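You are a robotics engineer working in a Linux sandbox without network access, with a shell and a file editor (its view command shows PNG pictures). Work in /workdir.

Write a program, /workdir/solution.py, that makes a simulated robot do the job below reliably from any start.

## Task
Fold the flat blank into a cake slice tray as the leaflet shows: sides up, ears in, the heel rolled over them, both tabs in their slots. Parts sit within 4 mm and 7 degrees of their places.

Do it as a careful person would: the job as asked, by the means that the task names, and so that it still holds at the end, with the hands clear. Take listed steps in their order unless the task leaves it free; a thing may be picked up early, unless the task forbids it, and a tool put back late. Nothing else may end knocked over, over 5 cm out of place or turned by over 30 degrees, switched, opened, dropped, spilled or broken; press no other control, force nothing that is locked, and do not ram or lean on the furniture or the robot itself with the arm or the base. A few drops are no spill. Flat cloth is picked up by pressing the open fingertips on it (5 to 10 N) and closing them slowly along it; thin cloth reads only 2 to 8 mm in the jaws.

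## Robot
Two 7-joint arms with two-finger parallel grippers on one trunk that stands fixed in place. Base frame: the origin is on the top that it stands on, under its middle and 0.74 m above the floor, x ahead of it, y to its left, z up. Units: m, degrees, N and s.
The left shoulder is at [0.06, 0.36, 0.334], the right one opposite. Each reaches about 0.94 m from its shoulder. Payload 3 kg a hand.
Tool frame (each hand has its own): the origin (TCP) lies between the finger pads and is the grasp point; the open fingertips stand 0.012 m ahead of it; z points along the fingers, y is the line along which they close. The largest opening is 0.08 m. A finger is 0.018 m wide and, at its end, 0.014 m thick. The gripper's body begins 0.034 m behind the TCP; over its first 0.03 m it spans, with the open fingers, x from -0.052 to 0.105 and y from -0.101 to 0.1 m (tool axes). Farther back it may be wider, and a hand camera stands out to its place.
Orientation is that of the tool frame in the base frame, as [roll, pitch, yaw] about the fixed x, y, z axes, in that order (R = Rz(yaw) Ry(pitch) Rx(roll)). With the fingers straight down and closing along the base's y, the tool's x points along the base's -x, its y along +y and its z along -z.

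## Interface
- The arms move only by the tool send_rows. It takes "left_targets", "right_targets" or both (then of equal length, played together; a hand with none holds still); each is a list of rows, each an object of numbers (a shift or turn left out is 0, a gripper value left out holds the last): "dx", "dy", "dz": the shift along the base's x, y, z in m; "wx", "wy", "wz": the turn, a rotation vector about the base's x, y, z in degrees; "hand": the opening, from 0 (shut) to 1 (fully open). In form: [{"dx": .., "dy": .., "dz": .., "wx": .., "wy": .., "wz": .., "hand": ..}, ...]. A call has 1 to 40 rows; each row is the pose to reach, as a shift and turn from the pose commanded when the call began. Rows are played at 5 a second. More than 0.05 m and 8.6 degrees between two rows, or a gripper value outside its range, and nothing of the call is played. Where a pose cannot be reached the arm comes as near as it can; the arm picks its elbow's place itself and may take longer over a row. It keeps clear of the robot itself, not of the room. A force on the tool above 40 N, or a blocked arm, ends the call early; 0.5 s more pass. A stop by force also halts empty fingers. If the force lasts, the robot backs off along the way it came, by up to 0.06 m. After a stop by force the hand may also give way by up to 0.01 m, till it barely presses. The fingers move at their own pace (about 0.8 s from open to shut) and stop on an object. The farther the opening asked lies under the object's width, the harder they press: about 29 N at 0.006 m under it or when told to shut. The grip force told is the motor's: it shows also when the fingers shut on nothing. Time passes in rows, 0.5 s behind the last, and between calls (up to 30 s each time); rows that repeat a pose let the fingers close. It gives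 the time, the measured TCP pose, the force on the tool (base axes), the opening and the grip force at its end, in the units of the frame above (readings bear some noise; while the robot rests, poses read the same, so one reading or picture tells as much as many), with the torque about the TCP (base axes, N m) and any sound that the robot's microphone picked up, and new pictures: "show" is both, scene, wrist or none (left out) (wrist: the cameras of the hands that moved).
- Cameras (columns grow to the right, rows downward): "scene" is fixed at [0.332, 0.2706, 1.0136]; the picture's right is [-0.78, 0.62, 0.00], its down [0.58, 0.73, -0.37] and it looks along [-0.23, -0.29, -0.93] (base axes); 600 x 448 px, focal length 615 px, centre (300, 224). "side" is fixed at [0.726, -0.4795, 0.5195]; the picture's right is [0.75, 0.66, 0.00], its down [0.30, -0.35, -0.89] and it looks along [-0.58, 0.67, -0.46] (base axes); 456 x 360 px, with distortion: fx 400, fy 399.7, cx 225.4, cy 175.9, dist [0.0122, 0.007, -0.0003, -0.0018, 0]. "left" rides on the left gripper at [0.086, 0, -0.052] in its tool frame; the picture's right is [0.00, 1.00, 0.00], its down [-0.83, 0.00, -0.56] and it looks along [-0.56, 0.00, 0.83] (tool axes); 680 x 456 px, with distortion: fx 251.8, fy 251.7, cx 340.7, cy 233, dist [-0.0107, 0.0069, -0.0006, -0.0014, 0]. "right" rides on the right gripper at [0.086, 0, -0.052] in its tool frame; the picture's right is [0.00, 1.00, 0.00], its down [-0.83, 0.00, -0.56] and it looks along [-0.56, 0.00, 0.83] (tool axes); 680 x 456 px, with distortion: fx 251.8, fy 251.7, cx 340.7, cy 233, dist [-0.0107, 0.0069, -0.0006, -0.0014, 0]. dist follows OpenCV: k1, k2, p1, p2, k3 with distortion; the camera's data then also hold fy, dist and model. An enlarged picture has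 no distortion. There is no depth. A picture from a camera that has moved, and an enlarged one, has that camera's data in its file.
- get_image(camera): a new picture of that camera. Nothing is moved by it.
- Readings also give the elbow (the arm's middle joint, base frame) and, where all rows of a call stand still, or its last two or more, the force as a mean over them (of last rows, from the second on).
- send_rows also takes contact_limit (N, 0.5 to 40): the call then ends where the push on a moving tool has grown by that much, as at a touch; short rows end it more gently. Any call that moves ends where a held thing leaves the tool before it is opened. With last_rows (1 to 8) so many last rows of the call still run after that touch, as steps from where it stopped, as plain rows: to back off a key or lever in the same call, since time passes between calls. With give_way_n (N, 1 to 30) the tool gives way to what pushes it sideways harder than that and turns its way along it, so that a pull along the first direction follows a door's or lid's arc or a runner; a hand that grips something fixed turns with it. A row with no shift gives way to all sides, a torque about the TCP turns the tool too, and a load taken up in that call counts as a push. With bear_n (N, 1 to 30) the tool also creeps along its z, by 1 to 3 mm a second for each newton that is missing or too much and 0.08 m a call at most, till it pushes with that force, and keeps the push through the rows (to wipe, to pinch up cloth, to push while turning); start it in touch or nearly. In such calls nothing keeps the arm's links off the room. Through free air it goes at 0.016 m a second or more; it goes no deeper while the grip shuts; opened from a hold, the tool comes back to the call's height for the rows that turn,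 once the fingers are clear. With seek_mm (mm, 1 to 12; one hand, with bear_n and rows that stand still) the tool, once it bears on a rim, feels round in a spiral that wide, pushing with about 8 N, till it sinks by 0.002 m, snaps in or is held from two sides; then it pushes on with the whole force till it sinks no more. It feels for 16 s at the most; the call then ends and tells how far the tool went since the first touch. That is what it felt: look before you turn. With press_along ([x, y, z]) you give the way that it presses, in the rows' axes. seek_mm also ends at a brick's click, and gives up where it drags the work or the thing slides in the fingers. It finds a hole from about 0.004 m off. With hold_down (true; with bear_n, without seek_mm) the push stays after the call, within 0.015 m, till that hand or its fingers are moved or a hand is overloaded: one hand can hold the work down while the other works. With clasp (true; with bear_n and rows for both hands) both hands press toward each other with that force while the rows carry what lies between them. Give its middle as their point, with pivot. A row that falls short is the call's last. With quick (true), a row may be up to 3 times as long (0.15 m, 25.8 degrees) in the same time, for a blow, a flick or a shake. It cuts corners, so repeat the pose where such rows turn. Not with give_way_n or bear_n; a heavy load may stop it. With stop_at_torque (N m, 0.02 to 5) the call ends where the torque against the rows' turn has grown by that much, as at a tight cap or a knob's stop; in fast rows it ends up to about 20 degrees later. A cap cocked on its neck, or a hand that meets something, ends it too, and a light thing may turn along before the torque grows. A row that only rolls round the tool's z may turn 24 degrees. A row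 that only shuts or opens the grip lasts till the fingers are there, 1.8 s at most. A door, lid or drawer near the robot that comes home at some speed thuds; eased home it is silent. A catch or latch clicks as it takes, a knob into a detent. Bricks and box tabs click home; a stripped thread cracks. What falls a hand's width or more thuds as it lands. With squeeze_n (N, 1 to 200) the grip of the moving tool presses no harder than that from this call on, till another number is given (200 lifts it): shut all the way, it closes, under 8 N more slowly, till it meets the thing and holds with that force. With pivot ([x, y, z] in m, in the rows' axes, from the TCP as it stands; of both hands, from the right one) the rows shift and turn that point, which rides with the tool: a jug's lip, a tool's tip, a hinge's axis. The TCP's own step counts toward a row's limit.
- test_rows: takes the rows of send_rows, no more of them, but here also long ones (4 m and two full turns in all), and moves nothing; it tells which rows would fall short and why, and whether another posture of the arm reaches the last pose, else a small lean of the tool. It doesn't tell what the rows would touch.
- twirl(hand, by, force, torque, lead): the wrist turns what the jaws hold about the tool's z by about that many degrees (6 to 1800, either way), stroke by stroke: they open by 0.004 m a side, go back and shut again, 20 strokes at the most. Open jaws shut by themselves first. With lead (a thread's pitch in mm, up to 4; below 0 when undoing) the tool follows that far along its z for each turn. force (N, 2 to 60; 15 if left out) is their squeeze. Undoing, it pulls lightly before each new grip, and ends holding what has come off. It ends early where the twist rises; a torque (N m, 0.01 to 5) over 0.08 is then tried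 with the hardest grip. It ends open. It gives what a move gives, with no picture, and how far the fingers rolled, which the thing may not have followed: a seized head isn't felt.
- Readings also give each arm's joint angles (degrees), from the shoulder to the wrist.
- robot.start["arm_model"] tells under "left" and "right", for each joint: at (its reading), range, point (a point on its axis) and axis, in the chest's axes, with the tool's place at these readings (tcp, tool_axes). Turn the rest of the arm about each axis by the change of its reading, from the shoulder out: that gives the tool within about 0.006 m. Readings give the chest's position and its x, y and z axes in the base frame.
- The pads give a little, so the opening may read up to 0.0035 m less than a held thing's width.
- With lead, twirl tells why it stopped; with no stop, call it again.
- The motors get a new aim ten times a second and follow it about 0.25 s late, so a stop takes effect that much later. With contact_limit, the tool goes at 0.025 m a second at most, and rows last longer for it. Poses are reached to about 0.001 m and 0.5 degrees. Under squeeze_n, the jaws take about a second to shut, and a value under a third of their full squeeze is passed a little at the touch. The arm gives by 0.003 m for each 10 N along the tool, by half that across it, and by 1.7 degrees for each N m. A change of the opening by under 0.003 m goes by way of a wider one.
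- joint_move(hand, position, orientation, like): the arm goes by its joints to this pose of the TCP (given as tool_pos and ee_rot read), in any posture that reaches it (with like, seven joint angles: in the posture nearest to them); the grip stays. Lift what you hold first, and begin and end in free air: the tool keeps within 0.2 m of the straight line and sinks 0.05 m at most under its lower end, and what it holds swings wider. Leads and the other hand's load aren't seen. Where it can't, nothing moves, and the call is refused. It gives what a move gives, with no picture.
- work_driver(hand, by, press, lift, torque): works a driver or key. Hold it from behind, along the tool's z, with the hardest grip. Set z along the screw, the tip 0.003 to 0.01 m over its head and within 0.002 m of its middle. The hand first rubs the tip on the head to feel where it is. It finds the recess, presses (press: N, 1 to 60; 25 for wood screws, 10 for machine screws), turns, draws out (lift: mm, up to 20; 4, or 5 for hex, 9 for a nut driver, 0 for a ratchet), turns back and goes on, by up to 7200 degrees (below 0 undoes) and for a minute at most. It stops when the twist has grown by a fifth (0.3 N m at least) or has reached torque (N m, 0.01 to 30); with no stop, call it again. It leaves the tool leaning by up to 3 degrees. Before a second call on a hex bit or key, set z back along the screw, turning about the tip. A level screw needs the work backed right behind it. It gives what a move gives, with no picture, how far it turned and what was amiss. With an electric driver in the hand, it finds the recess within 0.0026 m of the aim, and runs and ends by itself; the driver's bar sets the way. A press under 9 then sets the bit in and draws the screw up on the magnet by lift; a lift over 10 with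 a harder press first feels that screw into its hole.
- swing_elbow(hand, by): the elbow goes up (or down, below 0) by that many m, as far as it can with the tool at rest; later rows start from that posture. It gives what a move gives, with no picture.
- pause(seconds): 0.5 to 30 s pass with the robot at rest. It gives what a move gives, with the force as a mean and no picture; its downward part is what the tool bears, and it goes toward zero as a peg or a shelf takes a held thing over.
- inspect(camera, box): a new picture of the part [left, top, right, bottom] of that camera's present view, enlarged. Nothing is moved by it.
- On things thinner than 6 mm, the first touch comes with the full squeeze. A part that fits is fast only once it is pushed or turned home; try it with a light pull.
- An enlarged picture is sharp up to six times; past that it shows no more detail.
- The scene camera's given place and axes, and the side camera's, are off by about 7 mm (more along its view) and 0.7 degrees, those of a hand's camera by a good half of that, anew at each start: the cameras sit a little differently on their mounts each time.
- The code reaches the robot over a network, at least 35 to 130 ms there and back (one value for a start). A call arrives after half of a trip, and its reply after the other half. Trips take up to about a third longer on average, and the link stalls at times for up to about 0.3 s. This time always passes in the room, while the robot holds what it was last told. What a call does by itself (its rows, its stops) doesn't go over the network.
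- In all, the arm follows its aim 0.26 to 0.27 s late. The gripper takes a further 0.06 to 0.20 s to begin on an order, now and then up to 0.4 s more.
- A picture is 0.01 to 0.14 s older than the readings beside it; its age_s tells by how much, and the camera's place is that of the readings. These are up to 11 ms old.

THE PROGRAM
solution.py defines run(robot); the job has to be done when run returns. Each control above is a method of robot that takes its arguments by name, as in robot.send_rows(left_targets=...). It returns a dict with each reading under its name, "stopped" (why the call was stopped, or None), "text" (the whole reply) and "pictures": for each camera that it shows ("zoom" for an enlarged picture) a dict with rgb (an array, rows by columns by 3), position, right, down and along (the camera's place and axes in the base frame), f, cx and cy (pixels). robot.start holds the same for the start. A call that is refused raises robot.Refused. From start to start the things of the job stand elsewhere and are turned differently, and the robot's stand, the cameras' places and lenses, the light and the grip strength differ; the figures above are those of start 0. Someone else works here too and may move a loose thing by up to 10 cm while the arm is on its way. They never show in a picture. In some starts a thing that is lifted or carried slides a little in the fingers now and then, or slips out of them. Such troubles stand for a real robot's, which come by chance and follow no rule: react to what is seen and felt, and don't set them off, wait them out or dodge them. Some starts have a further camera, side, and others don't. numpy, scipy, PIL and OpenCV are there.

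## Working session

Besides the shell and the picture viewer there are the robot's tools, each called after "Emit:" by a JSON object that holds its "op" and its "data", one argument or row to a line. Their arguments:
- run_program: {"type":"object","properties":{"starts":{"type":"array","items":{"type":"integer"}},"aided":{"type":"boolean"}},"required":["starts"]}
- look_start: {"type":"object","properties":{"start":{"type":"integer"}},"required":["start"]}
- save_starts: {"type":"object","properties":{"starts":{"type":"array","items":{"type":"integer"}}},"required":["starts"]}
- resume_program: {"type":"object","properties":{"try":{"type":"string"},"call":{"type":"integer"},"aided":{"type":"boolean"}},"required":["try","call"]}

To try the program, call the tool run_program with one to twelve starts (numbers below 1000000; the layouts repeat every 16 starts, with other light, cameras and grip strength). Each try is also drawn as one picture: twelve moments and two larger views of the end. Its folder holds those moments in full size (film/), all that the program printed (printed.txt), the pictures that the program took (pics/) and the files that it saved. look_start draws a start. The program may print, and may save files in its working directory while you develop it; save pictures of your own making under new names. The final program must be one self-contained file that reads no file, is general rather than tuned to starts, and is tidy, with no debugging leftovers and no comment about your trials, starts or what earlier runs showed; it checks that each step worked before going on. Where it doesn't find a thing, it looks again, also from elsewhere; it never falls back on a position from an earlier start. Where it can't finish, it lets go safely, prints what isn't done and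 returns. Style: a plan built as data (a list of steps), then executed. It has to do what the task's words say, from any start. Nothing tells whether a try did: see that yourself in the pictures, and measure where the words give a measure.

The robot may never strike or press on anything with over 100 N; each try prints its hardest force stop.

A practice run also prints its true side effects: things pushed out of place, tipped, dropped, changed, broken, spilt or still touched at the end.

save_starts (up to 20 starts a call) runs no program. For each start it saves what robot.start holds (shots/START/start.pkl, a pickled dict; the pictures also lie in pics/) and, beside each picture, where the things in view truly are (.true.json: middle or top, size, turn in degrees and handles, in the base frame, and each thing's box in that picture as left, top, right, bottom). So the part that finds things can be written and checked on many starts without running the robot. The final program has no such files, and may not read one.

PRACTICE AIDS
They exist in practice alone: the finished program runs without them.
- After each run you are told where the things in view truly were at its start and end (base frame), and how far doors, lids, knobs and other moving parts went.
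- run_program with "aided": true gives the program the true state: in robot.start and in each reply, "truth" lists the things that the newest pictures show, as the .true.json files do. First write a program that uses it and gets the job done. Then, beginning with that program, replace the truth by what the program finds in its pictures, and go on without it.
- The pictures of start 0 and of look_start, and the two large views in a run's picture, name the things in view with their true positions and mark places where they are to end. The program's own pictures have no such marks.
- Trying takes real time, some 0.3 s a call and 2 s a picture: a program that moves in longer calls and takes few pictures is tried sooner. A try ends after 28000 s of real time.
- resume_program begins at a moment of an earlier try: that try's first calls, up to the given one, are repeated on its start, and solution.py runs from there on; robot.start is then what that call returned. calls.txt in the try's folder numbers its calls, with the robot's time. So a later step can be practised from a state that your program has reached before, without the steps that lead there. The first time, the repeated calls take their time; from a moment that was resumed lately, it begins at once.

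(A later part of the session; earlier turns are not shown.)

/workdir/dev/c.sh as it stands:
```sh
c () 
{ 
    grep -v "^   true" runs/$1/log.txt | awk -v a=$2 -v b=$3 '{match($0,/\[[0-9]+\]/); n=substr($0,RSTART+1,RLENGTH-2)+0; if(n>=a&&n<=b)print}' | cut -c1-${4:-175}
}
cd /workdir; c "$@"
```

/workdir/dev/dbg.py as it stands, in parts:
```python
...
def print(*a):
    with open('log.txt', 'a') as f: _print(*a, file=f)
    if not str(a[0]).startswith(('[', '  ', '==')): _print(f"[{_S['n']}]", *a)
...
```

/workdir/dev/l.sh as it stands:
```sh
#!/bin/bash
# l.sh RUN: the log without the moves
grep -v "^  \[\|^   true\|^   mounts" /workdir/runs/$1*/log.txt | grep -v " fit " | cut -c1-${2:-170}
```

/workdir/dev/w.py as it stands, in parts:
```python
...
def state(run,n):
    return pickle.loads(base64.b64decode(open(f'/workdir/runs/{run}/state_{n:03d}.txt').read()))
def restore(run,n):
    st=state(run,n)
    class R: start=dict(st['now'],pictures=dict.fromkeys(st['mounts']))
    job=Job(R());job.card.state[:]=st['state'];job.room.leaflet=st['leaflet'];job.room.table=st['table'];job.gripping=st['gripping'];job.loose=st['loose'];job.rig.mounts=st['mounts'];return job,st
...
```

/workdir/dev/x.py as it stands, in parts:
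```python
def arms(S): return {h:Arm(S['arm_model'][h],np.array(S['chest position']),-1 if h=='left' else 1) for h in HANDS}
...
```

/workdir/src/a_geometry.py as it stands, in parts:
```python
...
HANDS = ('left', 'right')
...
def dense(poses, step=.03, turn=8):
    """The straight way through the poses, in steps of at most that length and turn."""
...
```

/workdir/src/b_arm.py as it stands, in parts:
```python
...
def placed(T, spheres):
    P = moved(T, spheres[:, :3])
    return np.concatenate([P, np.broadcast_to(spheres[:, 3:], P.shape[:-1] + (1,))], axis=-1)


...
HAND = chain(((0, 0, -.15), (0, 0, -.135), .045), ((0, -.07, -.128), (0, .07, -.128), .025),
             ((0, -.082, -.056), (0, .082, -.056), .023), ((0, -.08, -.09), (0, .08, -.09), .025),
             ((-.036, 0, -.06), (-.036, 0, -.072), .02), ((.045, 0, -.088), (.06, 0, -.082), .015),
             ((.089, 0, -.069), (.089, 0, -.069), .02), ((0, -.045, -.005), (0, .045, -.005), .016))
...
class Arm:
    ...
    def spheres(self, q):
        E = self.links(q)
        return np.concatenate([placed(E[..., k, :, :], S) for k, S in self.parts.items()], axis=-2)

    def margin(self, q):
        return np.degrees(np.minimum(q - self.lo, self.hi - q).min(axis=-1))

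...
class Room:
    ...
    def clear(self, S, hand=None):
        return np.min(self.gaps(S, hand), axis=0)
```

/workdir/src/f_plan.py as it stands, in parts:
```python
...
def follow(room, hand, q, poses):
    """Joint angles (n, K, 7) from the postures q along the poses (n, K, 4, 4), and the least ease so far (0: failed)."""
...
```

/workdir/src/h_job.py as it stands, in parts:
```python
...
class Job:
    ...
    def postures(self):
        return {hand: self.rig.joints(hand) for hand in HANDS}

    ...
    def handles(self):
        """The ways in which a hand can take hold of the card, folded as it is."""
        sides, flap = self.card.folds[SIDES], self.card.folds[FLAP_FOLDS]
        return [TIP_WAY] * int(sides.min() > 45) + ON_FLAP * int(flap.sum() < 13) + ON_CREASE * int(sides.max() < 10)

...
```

Emit:
{"op": "run_program", "data": {
  "starts": [1,2,4,6],
  "aided": true
}}

```text
start 1: the program ran to its end; ended at 567 s after 287 calls; force stops 1, the hardest at 40 N; side effects: none; picture: runs/065_start1/film.png
truly, at the start (base frame, m): cake slice blank middle [0.17, -0.008, 0.001], turned 9.0 degrees; leaflet middle [0.437, 0.021, 0.133], turned -75.0 degrees; cake slice blank right ear middle [0.275, -0.091, 0.001], turned to -0.0 degrees (shut 107.0, open 0.0); cake slice blank right side middle [0.226, 0.011, 0.001], turned to -0.0 degrees (shut 90.0, open 0.0)
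truly, at the end (base frame, m): cake slice blank middle [0.27, -0.154, 0.001], turned -170.0 degrees; cake slice blank wall top middle [0.256, -0.07, 0.061], turned to 87.7 degrees (shut 90.0, open 0.0); cake slice blank heel wall middle [0.255, -0.068, 0.031], turned to 90.2 degrees (shut 90.0, open 0.0); cake slice blank inner wall middle [0.256, -0.073, 0.033], turned to 91.6 degrees (shut 90.0, open 0.0); cake slice blank right ear middle [0.222, -0.076, 0.031], turned to 106.9 degrees (shut 107.0, open 0.0); cake slice blank left ear middle [0.289, -0.064, 0.031], turned to 107.0 degrees (shut 107.0, open 0.0); cake slice blank right side middle [0.24, -0.16, 0.031], turned to 87.4 degrees (shut 90.0, open 0.0); cake slice blank left side middle [0.299, -0.15, 0.031], turned to 88.3 degrees (shut 90.0, open 0.0); leaflet middle [0.437, 0.021, 0.133], turned -75.0 degrees
truly, parts that move: cake slice blank right ear turns from 107 (shut) to 0 (open) degrees: -0 at the start, -0 to 107 on the way, 106.9 at the end; cake slice blank right side turns from 90 (shut) to 0 (open) degrees: -0 at the start, -0 to 116.5 on the way, 87.4 at the end; cake slice blank heel wall turns from 90 (shut) to 0 (open) degrees: -0 at the start, -0.1 to 90.6 on the way, 90.2 at the end; cake slice blank wall top turns from 90 (shut) to 0 (open) degrees: -0 at the start, -0.4 to 102.4 on the way, 87.7 at the end; cake slice blank inner wall turns from 90 (shut) to 0 (open) degrees: -0 at the start, -0 to 107.1 on the way, 91.6 at the end; cake slice blank left side turns from 90 (shut) to 0 (open) degrees: -0 at the start, -0 to 113.7 on the way, 88.3 at the end; cake slice blank left ear turns from 107 (shut) to 0 (open) degrees: -0 at the start, -0 to 107 on the way, 107 at the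 end
[211] raise the heel wall: the left hand stopped in row 1 (left hand): the force on the tool passed its limit at 40 N (the readings are from after the stop); the commanded pose is now the measured one
[287] the tray is folded

start 2: the program ran to its end; ended at 66 s after 33 calls; force stops 0; side effects: none; picture: runs/065_start2/film.png
truly, at the start (base frame, m): cake slice blank middle [0.086, -0.157, 0.001], turned -87.0 degrees; leaflet middle [0.376, -0.102, 0.133], turned -85.0 degrees
truly, at the end (base frame, m): cake slice blank middle [0.086, -0.157, 0.001], turned -87.0 degrees; leaflet middle [0.376, -0.102, 0.133], turned -85.0 degrees; cake slice blank left side middle [0.094, -0.099, 0.001], turned to -0.0 degrees (shut 90.0, open 0.0); cake slice blank left ear middle [-0.016, -0.072, 0.001], turned to -0.0 degrees (shut 107.0, open 0.0); cake slice blank right side middle [0.1, -0.214, 0.001], turned to -0.0 degrees (shut 90.0, open 0.0); cake slice blank heel wall middle [-0.031, -0.163, 0.001], turned to -0.0 degrees (shut 90.0, open 0.0); cake slice blank wall top middle [-0.063, -0.165, 0.001], turned to -0.0 degrees (shut 90.0, open 0.0); cake slice blank right ear middle [-0.007, -0.253, 0.001], turned to -0.0 degrees (shut 107.0, open 0.0); cake slice blank inner wall middle [-0.093, -0.167, 0.001], turned to -0.0 degrees (shut 90.0, open 0.0)
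truly, parts that move: cake slice blank left side turns from 90 (shut) to 0 (open) degrees: -0 at the start, -0 to -0 on the way, -0 at the end; cake slice blank right side turns from 90 (shut) to 0 (open) degrees: -0 at the start, -0 to -0 on the way, -0 at the end; cake slice blank right ear turns from 107 (shut) to 0 (open) degrees: -0 at the start, -0 to -0 on the way, -0 at the end; cake slice blank heel wall turns from 90 (shut) to 0 (open) degrees: -0 at the start, -0 to -0 on the way, -0 at the end; cake slice blank left ear turns from 107 (shut) to 0 (open) degrees: -0 at the start, -0 to -0 on the way, -0 at the end; cake slice blank wall top turns from 90 (shut) to 0 (open) degrees: -0 at the start, -0 to -0 on the way, -0 at the end; cake slice blank inner wall turns from 90 (shut) to 0 (open) degrees: -0 at the start, -0 to -0 on the way, -0 at the end
[4] REFUSED joint_move was refused: it found no way there; nothing moved {'left': [45, 8, 12, 112, -3, 60, 19], 'right': [-22, -24, 0, 143, 0, 62, -22]} left [72.0, 6.0, 11.0, 132.0, -2.0, 42.0, -65.0] [ 0.12  -0.156  0.202]
[5] REFUSED joint_move was refused: it found no way there; nothing moved {'left': [56, 7, 14, 122, -3, 51, -23], 'right': [-22, -24, 0, 142, 0, 62, -22]} left [72.0, 6.0, 11.0, 132.0, -2.0, 42.0, -65.0] [ 0.12  -0.156  0.202]
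[6] REFUSED joint_move was refused: it found no way there; nothing moved {'left': [65, 6, 12, 127, -2, 46, -45], 'right': [-22, -24, 0, 142, 0, 62, -22]} left [72.0, 6.0, 11.0, 132.0, -2.0, 42.0, -65.0] [ 0.12  -0.156  0.202]
[26] fold the left side up: no hand can move the card from where it lies
[30] fold the left side up: no hand can move the card from where it lies
[30] not done: fold the left side up; fold the right side up; turn the left ear in; turn the right ear in; raise the heel wall; roll the heel over the ears; press the tabs into their slots; let go and see that the tray holds

start 4: the program ran to its end; ended at 536 s after 261 calls; force stops 0; side effects: none; picture: runs/065_start4/film.png
truly, at the start (base frame, m): cake slice blank middle [0.187, -0.039, 0.001], turned -61.0 degrees; leaflet middle [0.478, -0.11, 0.133], turned -87.0 degrees; cake slice blank right side middle [0.223, -0.085, 0.001], turned to -0.0 degrees (shut 90.0, open 0.0); cake slice blank left side middle [0.168, 0.016, 0.001], turned to -0.0 degrees (shut 90.0, open 0.0); letter y block middle [0.15, -0.54, 0.012], turned 93.0 degrees; leaflet middle [0.489, -0.86, 0.133], turned -90.0 degrees; letter e block middle [0.16, -0.61, 0.012], turned -80.0 degrees
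truly, at the end (base frame, m): cake slice blank middle [0.335, 0.14, 0.001], turned -37.0 degrees; cake slice blank wall top middle [0.284, 0.072, 0.061], turned to 87.5 degrees (shut 90.0, open 0.0); cake slice blank heel wall middle [0.283, 0.07, 0.031], turned to 90.2 degrees (shut 90.0, open 0.0); cake slice blank inner wall middle [0.286, 0.074, 0.033], turned to 91.8 degrees (shut 90.0, open 0.0); cake slice blank left ear middle [0.257, 0.092, 0.031], turned to 106.9 degrees (shut 107.0, open 0.0); cake slice blank right ear middle [0.312, 0.051, 0.031], turned to 106.9 degrees (shut 107.0, open 0.0); cake slice blank right side middle [0.36, 0.123, 0.031], turned to 87.9 degrees (shut 90.0, open 0.0); cake slice blank left side middle [0.312, 0.159, 0.031], turned to 87.7 degrees (shut 90.0, open 0.0); leaflet middle [0.478, -0.11, 0.133], turned -87.0 degrees
truly, parts that move: cake slice blank right side turns from 90 (shut) to 0 (open) degrees: -0 at the start, -0 to 119.7 on the way, 87.9 at the end; cake slice blank left side turns from 90 (shut) to 0 (open) degrees: -0 at the start, -0 to 118.9 on the way, 87.7 at the end; cake slice blank right ear turns from 107 (shut) to 0 (open) degrees: -0 at the start, -0 to 108.3 on the way, 106.9 at the end; cake slice blank heel wall turns from 90 (shut) to 0 (open) degrees: -0 at the start, -0.1 to 91.1 on the way, 90.2 at the end; cake slice blank wall top turns from 90 (shut) to 0 (open) degrees: -0 at the start, -0.4 to 105.5 on the way, 87.5 at the end; cake slice blank left ear turns from 107 (shut) to 0 (open) degrees: -0 at the start, -0 to 107.6 on the way, 106.9 at the end; cake slice blank inner wall turns from 90 (shut) to 0 (open) degrees: -0 at the start, -0 to 99 on the way, 91.8 at the end
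[261] the tray is folded

start 6: the program ran to its end; ended at 536 s after 259 calls; force stops 0; side effects: none; picture: runs/065_start6/film.png
truly, at the start (base frame, m): cake slice blank middle [0.174, 0.033, 0.001], turned -9.0 degrees; leaflet middle [0.513, 0.047, 0.133], turned -90.0 degrees; cake slice blank right ear middle [0.248, -0.078, 0.001], turned to -0.0 degrees (shut 107.0, open 0.0); cake slice blank right side middle [0.232, 0.034, 0.001], turned to -0.0 degrees (shut 90.0, open 0.0); cake slice blank heel wall middle [0.155, -0.084, 0.001], turned to -0.0 degrees (shut 90.0, open 0.0); cake slice blank wall top middle [0.15, -0.115, 0.001], turned to -0.0 degrees (shut 90.0, open 0.0); cake slice blank inner wall middle [0.146, -0.145, 0.001], turned to -0.0 degrees (shut 90.0, open 0.0)
truly, at the end (base frame, m): cake slice blank middle [0.367, -0.18, 0.001], turned -150.0 degrees; cake slice blank wall top middle [0.325, -0.107, 0.061], turned to 87.4 degrees (shut 90.0, open 0.0); cake slice blank heel wall middle [0.323, -0.105, 0.031], turned to 90.2 degrees (shut 90.0, open 0.0); cake slice blank inner wall middle [0.326, -0.109, 0.033], turned to 91.9 degrees (shut 90.0, open 0.0); cake slice blank right ear middle [0.295, -0.124, 0.031], turned to 106.9 degrees (shut 107.0, open 0.0); cake slice blank left ear middle [0.354, -0.089, 0.031], turned to 106.9 degrees (shut 107.0, open 0.0); cake slice blank left side middle [0.394, -0.166, 0.031], turned to 87.5 degrees (shut 90.0, open 0.0); cake slice blank right side middle [0.342, -0.197, 0.031], turned to 87.6 degrees (shut 90.0, open 0.0); leaflet middle [0.515, 0.048, 0.133], turned -89.0 degrees; letter y block middle [0.15, -0.49, 0.012], turned 93.0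 degrees; letter e block middle [0.16, -0.56, 0.012], turned -80.0 degrees; letter k block middle [0.07, -0.48, 0.012], turned -82.0 degrees
truly, parts that move: cake slice blank right ear turns from 107 (shut) to 0 (open) degrees: -0 at the start, -0 to 107 on the way, 106.9 at the end; cake slice blank right side turns from 90 (shut) to 0 (open) degrees: -0 at the start, -0 to 117 on the way, 87.6 at the end; cake slice blank heel wall turns from 90 (shut) to 0 (open) degrees: -0 at the start, -0.1 to 90.7 on the way, 90.2 at the end; cake slice blank wall top turns from 90 (shut) to 0 (open) degrees: -0 at the start, -0.5 to 103.8 on the way, 87.4 at the end; cake slice blank inner wall turns from 90 (shut) to 0 (open) degrees: -0 at the start, -0 to 103.5 on the way, 91.9 at the end; cake slice blank left side turns from 90 (shut) to 0 (open) degrees: -0 at the start, -0 to 116.2 on the way, 87.5 at the end; cake slice blank left ear turns from 107 (shut) to 0 (open) degrees: -0 at the start, -0 to 107 on the way, 106.9 at the end
[259] the tray is folded
```

```bash
cd /workdir; mkdir -p dev/keep && tar czf dev/keep/src_065.tgz src; cut -c1-200 runs/065_start2/log.txt | awk '!/ fit /||!s[$1]++'; dev/c.sh 065_start1 200 287 190 | awk '!/ fit /||!s[$1]++'
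```

```text
== [0] find the blank and the leaflet t 6
  [1] send l n2 p 278.6 -79.4 320.7 F -0.5 -0.4 0.4 g 80.1/0
[3] leaflet [ 0.285 -0.115] 4 score 0.71
[3] find_card [ 0.005 -0.16   2.   ] score 0.93
[3] find_card [ 0.005 -0.16   2.   ] score 0.93
== [3] measure the blank and the cameras t 16
  [4] join l n0 p 378.4 11.9 298.7 F -0.1 -0.1 0.9 g 80.1/0 q [45, 8, 12, 112, -3, 60, 19] dq 3
REFUSED joint_move was refused: it found no way there; nothing moved {'left': [45, 8, 12, 112, -3, 60, 19], 'right': [-22, -24, 0, 143, 0, 62, -22]} left [72.0, 6.0, 11.0, 132.0, -2.0, 42.0, -65.0] [ 
  [5] join l n0 p 244.0 -15.3 242.4 F 0.6 0.3 -0.3 g 80.1/0 q [56, 7, 14, 122, -3, 51, -23] dq 3
REFUSED joint_move was refused: it found no way there; nothing moved {'left': [56, 7, 14, 122, -3, 51, -23], 'right': [-22, -24, 0, 142, 0, 62, -22]} left [72.0, 6.0, 11.0, 132.0, -2.0, 42.0, -65.0] [
  [6] join l n0 p 178.2 -13.0 215.3 F 0.6 0.4 1.0 g 80.1/0 q [65, 6, 12, 127, -2, 46, -45] dq 1
REFUSED joint_move was refused: it found no way there; nothing moved {'left': [65, 6, 12, 127, -2, 46, -45], 'right': [-22, -24, 0, 142, 0, 62, -22]} left [72.0, 6.0, 11.0, 132.0, -2.0, 42.0, -65.0] [
  [7] join r n0 p 387.7 -213.6 458.2 F -0.6 0.2 -1.1 g 79.9/0 q [0, -40, 0, 135, 0, 85, 0] dq 0
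  [8] join l n0 p 115.1 -0.1 190.1 F 0.1 0.8 0.8 g 80.1/0 q [66, 6, 17, 132, -3, 42, -64] dq 6
[9] find_card [-0.001 -0.161  2.667] score 0.94
  [10] join l n0 p 196.6 137.2 120.0 F -0.5 -0.1 1.1 g 80.1/0 q [38, -2, 34, 157, 4, 25, -22] dq 1
  [12] join l n0 p 210.2 11.3 145.6 F -0.2 0.3 -0.1 g 80.1/0 q [41, 13, 31, 133, -7, 35, -89] dq 2
  [13] join l n0 p 254.5 -86.2 150.1 F -0.8 0.4 0.8 g 80.1/0 q [47, 28, 27, 109, -17, 47, -157] dq 3
  [15] join l n0 p 415.3 30.6 393.2 F 0.4 -0.7 0.3 g 80.1/0 q [39, 0, 19, 110, -15, 64, -91] dq 2
  [16] join l n0 p 425.9 229.9 604.0 F -0.9 -1.2 0.3 g 80.1/0 q [26, -28, 15, 110, -13, 81, -24] dq 1
  [17] join l n0 p 424.7 501.4 457.5 F 0.3 0.3 0.1 g 80.1/0 q [0, -40, 0, 135, 0, 85, 0] dq 0
  [18] join r n0 p 347.1 43.5 325.6 F -0.4 0.0 -0.2 g 79.9/0 q [19, -32, 22, 147, 12, 63, -75] dq 2
  [19] join r n0 p 153.6 154.1 189.7 F -1.0 0.0 -0.2 g 79.9/0 q [37, -24, 43, 159, 25, 42, -151] dq 3
  [21] join r n0 p 217.9 151.6 119.8 F -1.1 -0.4 0.4 g 79.9/0 q [16, -4, 53, 158, 8, 25, -119] dq 1
  [23] join r n0 p 217.4 151.4 149.8 F 0.2 0.1 -0.2 g 79.9/0 q [21, -12, 50, 157, 17, 32, -125] dq 4
[26] fit -0.0016 -0.1617 2.9 moved [-0.443 -1.1 ] 0.2 folds [0 0 0 0 0 0 0] agree 6.28 377 stray 0.01 doubt 0.2 0.3 0.1 | err -0.2 -0.3 -0.1 true [0 0 0 0 0 0 0]
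   mounts {'scene': [0.35, -1.29, 0.42, 0.23, 0.01, -0.2], 'right': [-1.6, 1.65, -2.61, -0.0, 0.1, 0.1], 'left': [-0.26, -2.05, -2.47, -0.38, 0.06, -0.43], 'side': [-0.14, 0.71, -0.13, 0.04, 0.03, -0.
[26] leaflet [ 0.28 -0.11] 5 score 0.95
== [26] fold the left side up t 77
[26] setup L of 1: ease 0 merit -27 [-0.002 -0.162] 3 tip left 90 way 1 [[46, 11, 27, 147, -13, 23, -110], [104, 12, 20, 163, 147, -7, 64]] t 77
[26] setup L of 30133: ease 11 merit -5 [ 0.054 -0.155] 30 tip left 90 way 1 [[-20, 27, 82, 157, -57, 32, -55], [85, 11, 20, 164, 147, -6, 17]] t 110
fold the left side up: no hand can move the card from where it lies
[28] leaflet [ 0.28 -0.11] 4 score 0.93
[30] fit -0.0014 -0.1611 3.0 moved [0.195 0.58 ] 0.1 folds [0 0 0 0 0 0 0] agree 0.76 49 stray 0.00 doubt 1.2 1.4 0.2 | err -0.0 0.4 -0.0 true [0 0 0 0 0 0 0]
== [30] fold the left side up t 130
[30] setup L of 1: ease 1 merit -25 [-0.001 -0.161] 3 tip left 90 way 1 [[45, 11, 28, 148, -13, 23, -110], [103, 12, 20, 163, 147, -7, 64]] t 130
[30] setup L of 30133: ease 11 merit -5 [ 0.054 -0.155] 30 tip left 90 way 1 [[-20, 27, 82, 157, -57, 32, -55], [85, 11, 20, 164, 147, -6, 17]] t 161
fold the left side up: no hand can move the card from where it lies
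not done: fold the left side up; fold the right side up; turn the left ear in; turn the right ear in; raise the heel wall; roll the heel over the ears; press the tabs into their slots; let go and see 
  [200] send r n1 p 164.1 -0.3 15.6 F -0.4 0.2 -0.4 g 17.4/9
  [201] send r n5 p 164.1 -0.3 15.6 F -0.2 -0.1 0.6 g 44.2/0
  [202] send r n1 p 163.9 0.2 12.6 F -0.2 -0.1 -1.3 g 44.2/0
  [203] send r n1 p 164.0 0.2 10.7 F -0.2 0.5 0.3 g 44.2/1
  [204] send r n1 p 163.8 0.2 9.3 F -0.2 0.5 6.6 g 44.4/0
  [205] send r n1 p 163.8 0.1 9.2 F -0.4 0.4 16.7 g 44.4/1
[207] fit 0.2544 -0.0813 -80.9 moved [-6.336 -0.542] 0.3 folds [64 65 89 90 0 0 0] agree 0.69 83 stray 0.00 doubt 0.2 0.3 0.1 | err -1.2 0.4 0.1 true [65 65 86 86 0 1 0]
  [208] send l n4 p -75.3 0.9 138.2 F 0.3 0.9 0.5 g 14.2/0 STOP stopped in row 2 (right hand): the held thing left the tool; the commanded pose is now the measured one
  [209] send l n4 p -144.3 11.1 75.1 F 0.5 0.4 -0.6 g 0.0/22
  [210] send l n3 p -142.2 11.9 5.9 F -1.0 0.5 1.0 g 0.0/22
  [211] send l n1 p -143.3 11.0 0.2 F 0.3 -0.2 0.0 g 3.5/0 STOP stopped in row 1 (left hand): the force on the tool passed its limit at 40 N (the readings are from after the stop); the comma
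  [212] send l n6 p -142.0 11.8 138.4 F 0.5 0.3 -0.8 g 0.2/0
  [213] send r n5 p 169.5 -0.3 10.4 F 0.3 -0.6 -0.1 g 79.7/0
  [214] send r n1 p 168.9 0.2 19.2 F -0.2 0.6 -0.3 g 79.7/0
  [215] send r n2 p 203.5 0.3 19.6 F 0.0 -0.4 0.1 g 79.7/0
  [216] send r n3 p 204.1 -1.4 89.6 F -0.8 -0.1 -1.1 g 79.7/0
[218] leaflet [ 0.344 -0.003] 15 score 0.89
[220] fit 0.2546 -0.0835 -81.2 moved [ 2.141 -0.127] -0.3 folds [54 57 90 87 -1 -1 4] agree 1.12 104 stray 0.00 doubt 0.3 0.3 0.2 | err -1.1 0.2 -0.2 true [56 58 86 86 0 1 0]
== [220] raise the heel wall t 837
[220] setup heel of 1: ease 2 merit -8 [ 0.255 -0.083] -81 tip right -90 way 1 [[67, 9, -54, 155, -160, -21, 76], [30, -5, 34, 155, 5, 29, 68]] t 837
[220] setup heel of 30133: ease 4 merit -2 [ 0.255 -0.07 ] -80 tip right -90 way 1 [[71, 11, -56, 153, -156, -22, 73], [30, -7, 34, 157, 8, 29, 67]] t 871
[220] leg right way 0/9 steps 2/2 to [ 0.255 -0.07 ] -80 q [74, 11, -63, 155, -154, -22, 69]
  [221] send r n4 p 202.0 1.1 17.8 F -1.4 0.0 -0.1 g 79.7/0
  [222] send r n5 p 164.0 -0.9 20.9 F 0.4 -0.3 -0.9 g 79.7/0
  [223] send r n5 p 163.5 -1.1 20.4 F -0.6 0.3 1.4 g 17.3/9
  [224] send r n2 p 150.4 5.1 20.4 F -0.5 1.2 0.9 g 17.3/9
[224] setup heel of 1: ease 3 merit -6 [ 0.256 -0.07 ] -80 tip right -90 way 1 [[48, 20, -33, 157, -119, -12, 37], [30, -7, 34, 157, 8, 29, 67]] t 905
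  [225] join l n0 p -79.9 0.3 140.2 F -0.0 0.5 0.4 g 0.2/0 q [30, -7, 34, 157, 7, 29, 67] dq 0
[227] fit 0.2551 -0.0693 -80.6 moved [-0.833 -0.64 ] -0.4 folds [89 91 90 87 0 -3 4] agree 0.74 76 stray 0.00 doubt 0.2 0.4 0.2 | err -1.5 -0.4 -0.6 true [90 92 86 86 0 1 0]
  [228] send r n5 p 164.4 0.7 21.3 F 0.0 0.2 0.0 g 44.6/0
  [229] send r n1 p 165.3 0.9 18.0 F -0.1 0.4 -0.2 g 44.6/0
  [230] send r n1 p 165.5 1.0 14.9 F 0.3 0.2 -0.2 g 44.6/0
  [231] send r n1 p 164.5 1.3 11.9 F 0.2 -0.0 1.1 g 44.6/0
  [232] send r n1 p 164.3 1.5 9.4 F -1.2 -0.5 1.0 g 44.6/0
  [233] send r n1 p 163.9 1.4 8.9 F 1.1 0.3 11.1 g 44.6/1
  [234] send r n1 p 163.9 1.2 10.3 F -1.2 1.0 20.0 g 44.5/0
[236] fit 0.2539 -0.0624 -80.1 moved [-7.036 -0.081] 0.5 folds [67 68 89 87 -1 -2 4] agree 0.73 86 stray 0.00 doubt 0.2 0.4 0.1 | err -0.4 0.0 -0.1 true [68 68 86 86 0 1 0]
  [237] send l n4 p -143.2 12.5 76.1 F -0.1 0.1 -0.5 g 0.2/0
  [238] send l n3 p -143.3 12.0 0.4 F 0.1 0.6 -0.2 g 0.2/0
  [239] send l n1 p -142.9 11.7 1.9 F 0.5 0.1 -0.1 g 0.2/0
  [240] send l n1 p -142.9 11.7 1.8 F -0.3 0.2 0.0 g 0.2/0
  [241] send l n1 p -141.8 12.0 1.6 F 0.8 0.8 -0.4 g 0.2/0
  [242] send l n1 p -141.8 12.0 1.6 F -0.3 -0.5 0.0 g 0.2/0
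  [243] send l n1 p -143.0 11.6 1.8 F -0.3 -1.0 -0.7 g 0.2/0
  [244] send l n1 p -142.9 10.6 1.7 F 0.2 0.2 -0.3 g 0.2/0
  [245] send l n1 p -142.6 10.7 0.5 F -0.3 -0.6 0.3 g 0.2/0
  [246] send l n6 bear p -137.7 10.4 0.6 F -4.4 1.3 0.2 g 0.2/0
  [247] send l n22 bear p -132.0 10.1 28.7 F -1.9 0.3 1.8 g 0.2/0
  [248] send l n22 bear p -110.8 10.1 52.7 F -1.5 -0.6 1.0 g 0.2/0
  [249] send l n4 p -122.5 10.4 57.0 F 0.2 -1.1 0.8 g 0.2/0
  [250] send l n4 p -146.1 11.9 50.0 F -0.2 -0.3 -0.3 g 0.2/0
[252] fit 0.2534 -0.0633 -80.0 moved [ 0.85 -0.636] 0.1 folds [66 68 90 87 0 12 6] agree 0.39 71 stray 0.00 doubt 0.3 0.4 0.2 | err -0.6 -0.3 0.0 true [68 68 86 86 0 14 5]
  [253] send l n4 p -143.4 13.1 5.6 F 0.2 0.7 -0.8 g 0.2/0
  [254] send l n40 p -49.1 -1.6 78.7 F -1.5 0.3 0.2 g 14.0/0
  [255] send l n23 p -11.8 1.8 58.5 F -0.8 0.0 1.7 g 70.4/0
  [256] send r n1 p 170.6 -0.8 17.7 F 0.1 -0.3 -0.3 g 43.6/0
  [257] send r n5 p 170.8 -0.8 17.8 F 0.1 1.1 0.3 g 15.4/9
  [258] send r n5 p 171.0 -0.8 17.8 F 0.1 0.2 0.3 g 18.1/1
  [259] send r n1 p 171.0 -0.3 14.5 F 0.3 0.5 1.4 g 21.5/0
  [260] send r n1 p 170.8 -0.1 14.2 F 1.1 -1.5 10.5 g 18.6/2
  [261] send r n1 p 170.7 -0.0 14.0 F 1.5 1.2 22.0 g 18.8/1
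[263] fit 0.2526 -0.0667 -79.8 moved [ 3.161 -1.407] 0.1 folds [ 89 88 106 106 56 76 19] agree 0.51 62 stray 0.02 doubt 0.3 0.6 0.2 | err -1.3 -0.7 0.2 true [ 88 87 104 103 56 89 14]
== [263] roll the heel over the ears t 1006
  [264] send l n2 p -10.5 -0.4 55.7 F -1.0 -0.3 0.8 g 70.2/0
  [265] send l n21 p 7.4 -1.0 31.7 F 1.7 0.7 1.1 g 15.6/1
== [265] press the tabs into their slots t 1017
  [266] send l n1 p 6.1 -0.9 33.5 F 8.8 -0.6 -0.7 g 16.9/4
  [267] send l n12 p 0.4 0.6 34.6 F 9.3 -0.4 -0.3 g 6.8/14
  [268] send l n5 p 0.8 0.2 34.6 F -0.9 -0.4 0.0 g 30.4/0
  [269] send l n2 p -2.1 1.6 74.9 F -0.0 0.9 -0.5 g 30.4/0
  [270] send l n1 p 2.1 0.4 71.4 F 0.3 0.6 0.1 g 0.0/22
  [271] send l n1 p 3.3 -0.5 64.5 F -0.6 0.0 0.2 g 0.0/22
  [272] send l n1 p 3.4 -0.4 62.2 F -0.3 0.1 0.8 g 0.0/22
  [273] send l n1 p 3.1 -0.4 62.0 F 1.1 -0.2 3.7 g 0.0/23 TEXT ['heard: click, click']
  [274] send l n1 p 3.5 -0.5 61.9 F 0.1 -1.2 9.2 g 0.0/22
== [274] let go and see that the tray holds t 1040
  [275] send l n1 p 3.1 -0.5 62.1 F 0.6 0.7 2.4 g 0.0/23
  [276] send l n4 p 2.1 -2.3 138.6 F -0.2 0.1 -0.2 g 0.0/23
  [277] send l n4 p -80.3 1.3 140.3 F 0.7 0.3 0.0 g 0.0/23
[279] fit 0.2537 -0.0650 -80.2 moved [-1.435 1.379] -0.3 folds [ 87 88 106 106 91 90 90] agree 0.56 58 stray 0.03 doubt 0.4 0.3 0.2 | err -2.0 -1.0 -0.2 true [ 88 87 107 107 90 88 92]
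  [280] send r n1 p 168.9 0.2 16.6 F 0.8 0.5 0.3 g 18.8/1
  [281] send r n5 p 168.8 0.2 16.3 F -0.4 0.3 0.6 g 79.9/0
  [282] send r n1 p 168.7 0.5 19.7 F -0.3 1.0 0.1 g 79.9/0
  [283] send r n2 p 203.6 -0.2 20.2 F 1.3 -1.2 -0.5 g 79.9/0
  [284] send r n3 p 204.6 -1.3 89.3 F -0.3 -0.0 -0.5 g 79.9/0
[286] fit 0.2542 -0.0660 -80.1 moved [1.038 0.31 ] 0.1 folds [ 87 88 108 108 89 90 90] agree 1.08 98 stray 0.00 doubt 0.4 0.3 0.2 | err -1.9 -0.5 -0.1 true [ 88 87 107 107 90 88 92]
  [287] send r n2 p 203.5 -2.8 123.3 F 0.6 -0.5 0.0 g 79.9/0
```

```bash
cd /workdir && dev/l.sh 065_start6 | cut -c1-170; awk '/send|join/{for(i=1;i<=NF;i++) if($i=="F"){f=sqrt($(i+1)^2+$(i+2)^2); if(f>3.5 && $0!~/bear/) print}}' runs/065_start6/log.txt | cut -c1-150
```

```text
== [0] find the blank and the leaflet t 7
[4] leaflet [0.429 0.066] 0 score 0.92
[4] find_card [ 0.166 -0.073 81.333] score 0.91
[4] find_card [ 0.166 -0.073 81.333] score 0.91
== [4] measure the blank and the cameras t 20
[7] find_card [ 0.162 -0.055 81.333] score 0.89
[24] leaflet [0.419 0.045] 1 score 0.95
== [24] fold the left side up t 92
[24] setup L of 1: None t 92
[24] setup L of 30133: ease 20 merit 11 [ 0.27  -0.228] 110 tip left -90 way 9 [[52, 12, 26, 146, -13, 24, 2], [48, 19, -33, 152, -139, -15, -43]] t 218
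[24] leg left way 8/12 steps 15/15 to [ 0.27  -0.228] 110 q [55, 16, 20, 144, -18, 32, -8]
[39] setup L of 1: ease 20 merit 11 [ 0.27  -0.227] 110 tip left -90 way 9 [[52, 12, 26, 146, -13, 24, 3], [48, 19, -33, 152, -139, -15, -43]] t 294
== [81] fold the right side up t 436
[81] setup R of 1: ease 20 merit 14 [ 0.272 -0.227] 110 tip left -90 way 9 [[31, 12, 26, 147, -13, 24, 16], [43, 15, -28, 158, -143, -11, -40]] t 437
== [127] turn the left ear in t 572
[127] setup ears of 1: None t 572
[127] setup ears of 30133: ease 16 merit 6 [ 0.325 -0.114] -60 tip right 90 way 0 [[-16, 1, 27, 161, -1, 18, -108], [34, 16, 25, 140, -15, 26, -78]] t 635
[127] leg left way 0/9 steps 14/16 to [ 0.239 -0.181] 45 q [36, 8, 32, 152, -12, 22, 9]
[132] leg left way 2/9 steps 9/16 to [ 0.23 -0.16] 0 q [35, 40, 39, 118, -32, 29, -41]
[152] leg left way 2/9 steps 9/13 to [ 0.297 -0.121] -40 q [21, 40, 51, 126, -38, 35, -77]
[161] leg left way 2/9 steps 5/5 to [ 0.325 -0.114] -60 q [7, 38, 56, 131, -41, 44, -123]
[170] setup ears of 1: ease 15 merit 5 [ 0.324 -0.113] -58 tip right 90 way 0 [[-16, 2, 27, 160, -3, 18, -108], [-3, 29, 59, 138, -46, 35, -54]] t 776
== [191] turn the right ear in t 838
== [200] raise the heel wall t 868
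[200] setup heel of 1: ease 6 merit 2 [ 0.326 -0.109] -59 tip right 90 way 0 [[3, 18, 7, 158, -30, 4, -83], [-26, 44, 84, 140, -60, 54, -47]] t 868
[200] setup heel of 30133: ease 4 merit -3 [ 0.326 -0.109] -59 tip right 90 way 0 [[-16, 2, 27, 160, -3, 18, -107], [-26, 44, 84, 140, -60, 54, -47]] t 935
== [234] roll the heel over the ears t 1071
== [236] press the tabs into their slots t 1084
== [246] let go and see that the tray holds t 1114
the tray is folded
  [34] send l n1 p -2.0 -0.5 3.4 F 3.7 1.7 10.0 g 79.9/0
  [149] send l n26 p -29.9 62.8 3.5 F -3.9 -1.8 8.2 g 79.6/0
  [166] send l n1 p -58.5 -1.6 3.4 F -2.9 2.1 9.2 g 79.8/0
  [180] send r n1 p 166.0 -0.7 17.0 F 2.5 -3.2 10.4 g 15.7/9
  [181] send r n1 p 166.0 -0.3 14.3 F 3.6 -1.2 11.0 g 15.2/8
  [237] send l n1 p 5.0 0.7 32.8 F 7.4 0.4 -1.1 g 16.7/3
  [238] send l n12 p 0.7 -0.5 35.0 F 5.8 0.2 1.2 g 10.0/18
```

```bash
cd /workdir && cat > /tmp/a.py <<'E'
exec(open('/workdir/dev/w.py').read())
job,st=restore('065_start2',26)
room,card=job.room,job.card
print(card.state[:3],room.table)
H=job.handles();B=card.frame
for hand in HANDS:
  arm=room.arms[hand]
  for i,way in enumerate(H):
    P=B@np.array(dense(way.poses,.04))
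    hc=room.clear(placed(P,HAND),True).min()
    q=arm.postures(P[:1])[1];q2=arm.postures(P[-1:])[1]
    tr,e=follow(room,hand,q,np.broadcast_to(P,(len(q),*P.shape)))
    c2=room.clear(arm.spheres(q2),hand) if len(q2) else np.zeros(0)
    print(hand,i,'hand clear',round(hc*1000),'n',len(q),len(q2),'ease',(e[:,-1]*1000).round(1),'low clear',(c2*1000).round(),arm.margin(q2).round())
E
python3 /tmp/a.py
```

```text
[-0.002 -0.162  2.862] [np.float64(-0.1271345898757091), np.float64(0.49251205451974583)]
left 0 hand clear 18 n 9 9 ease [0. 0. 0. 0. 0. 0. 0. 0. 0.] low clear [-36. -53. -48. -53. -65. -38. -76. -27. -25.] [19. 51. 32. 50. 46. 53.  5. 38. 20.]
left 1 hand clear 10 n 9 10 ease [0. 0. 0. 0. 0. 0. 0. 0. 0.] low clear [-68. -36. -48. -38. -28. -23. -31. -87. -14. -12.] [38. 48. 47. 46. 46. 48. 18.  2. 30. 11.]
left 2 hand clear 10 n 5 6 ease [0. 0. 0. 0. 0.] low clear [-68. -48. -38. -28. -31. -87.] [38. 44.  8. 31. 18.  2.]
left 3 hand clear 18 n 4 4 ease [0. 0. 0. 0.] low clear [-36. -48. -65. -76.] [19. 19.  6.  5.]
left 4 hand clear 28 n 9 10 ease [0. 0. 0. 0. 0. 0. 0. 0. 0.] low clear [-38. -24. -68. -22. -35. -18. -53. -93.  -4.  -1.] [28. 54. 43. 53. 53. 48. 13.  1. 32. 14.]
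left 5 hand clear 18 n 9 9 ease [0. 0. 0. 0. 0. 0. 0. 0. 0.] low clear [-27. -60. -60. -46. -51. -39. -57. -34. -38.] [30. 47. 41. 41. 39. 50. 11. 37. 17.]
left 6 hand clear 24 n 7 7 ease [0. 0. 0. 0. 0. 0. 0.] low clear [-60. -60. -46. -51. -39. -34. -38.] [47. 26. 41. 39. 50. 37. 17.]
left 7 hand clear 17 n 7 7 ease [0. 0. 0. 0. 0. 0. 0.] low clear [-24. -68. -22. -35. -18.  -4.  -1.] [54. 29. 53. 39. 48. 32. 14.]
left 8 hand clear -5 n 9 9 ease [0. 0. 0. 0. 0. 0. 0. 0. 0.] low clear [-14. -25. -53. -41. -37. -52. -69. -49. -12.] [42. 51. 12. 49. 25. 47. 37. 46. 22.]
left 9 hand clear -10 n 10 10 ease [0. 0. 0. 0. 0. 0. 0. 0. 0. 0.] low clear [-72. -10. -10. -57. -21. -53. -29. -18. -19. -10.] [ 7. 34. 48. 26. 46. 45. 44. 46. 44. 13.]
left 10 hand clear -10 n 6 6 ease [0. 0. 0. 0. 0. 0.] low clear [-72. -57. -53. -29. -18. -19.] [ 7. 26. 45. 12. 46. 26.]
left 11 hand clear -5 n 4 4 ease [0. 0. 0. 0.] low clear [-53. -37. -69. -50.] [12. 25. 23.  2.]
right 0 hand clear 18 n 2 11 ease [0. 0.] low clear [ -7. -26. -16. -45.  18. -46.  18. -63.  18. -71.  18.] [ 9. 19.  0. 12.  6.  4.  6.  4.  5.  5.  4.]
right 1 hand clear 10 n 5 11 ease [10.5  0.   9.   0.   0. ] low clear [ 10.  10.  10.  10.  10.  10.  10. -25.  10. -55.  -2.] [10. 10. 16.  9. 15.  6. 12.  0.  8.  3.  5.]
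right 2 hand clear 10 n 6 12 ease [ 0.  10.5  0.   9.   0.   0. ] low clear [-13.  10.  10.  10.  10.  10.  10.  10. -25.  10. -55.  -2.] [15. 10. 10. 16.  9. 15.  6. 12.  0.  8.  3.  5.]
right 3 hand clear 18 n 3 11 ease [0. 0. 0.] low clear [-17.  -7. -26. -16. -45.  18. -46.  18. -63.  18. -71.] [16.  9. 19.  0. 12.  6.  4.  6.  4.  5.  5.]
right 4 hand clear 28 n 4 6 ease [0. 0. 0. 0.] low clear [28. 28. 28. 28. 28.  6.] [13. 12. 11.  9.  6.  3.]
right 5 hand clear 18 n 4 8 ease [0. 0. 0. 0.] low clear [-15. -18.  -7.   8.  21.  21.  21.  21.] [16. 16. 11. 11.  1.  3.  5.  6.]
right 6 hand clear 24 n 2 10 ease [0. 0.] low clear [-15.  -7. -17.  24. -27.  24.  24. -18. -62.  24.] [16. 11.  2.  1.  4.  3.  5.  4.  6.  6.]
right 7 hand clear 17 n 1 3 ease [0.] low clear [-65. -82.   6.] [8. 5. 3.]
right 8 hand clear -5 n 0 5 ease [] low clear [ -5.  -5.  -5. -10.  -5.] [17.  7.  5. 10.  4.]
right 9 hand clear -10 n 4 5 ease [0. 0. 0. 0.] low clear [-10. -10. -10. -10. -10.] [ 2. 11. 14.  6. 11.]
right 10 hand clear -10 n 5 7 ease [0. 0. 0. 0. 0.] low clear [-10. -16. -10. -10. -10. -10. -10.] [ 2. 12. 11.  8. 14.  6. 11.]
right 11 hand clear -5 n 2 7 ease [0. 0.] low clear [ -5.  -5.  -5.  -5.  -5. -10.  -5.] [17. 10.  7. 18.  5. 10.  4.]
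```

```bash
cd /workdir; ls; wc -l src/*.py; cat dev/build.sh
```

```text
__pycache__
dev
log.txt
pics
runs
shots
solution.py
src
start0
view
  102 src/a_geometry.py
  188 src/b_arm.py
   88 src/c_card.py
  185 src/d_vision.py
  101 src/e_hands.py
  204 src/f_plan.py
  151 src/g_rig.py
  533 src/h_job.py
 1552 total
#!/bin/bash
cd /workdir; cat src/[a-h]_*.py "$@" > solution.py; python3 -m py_compile solution.py
```

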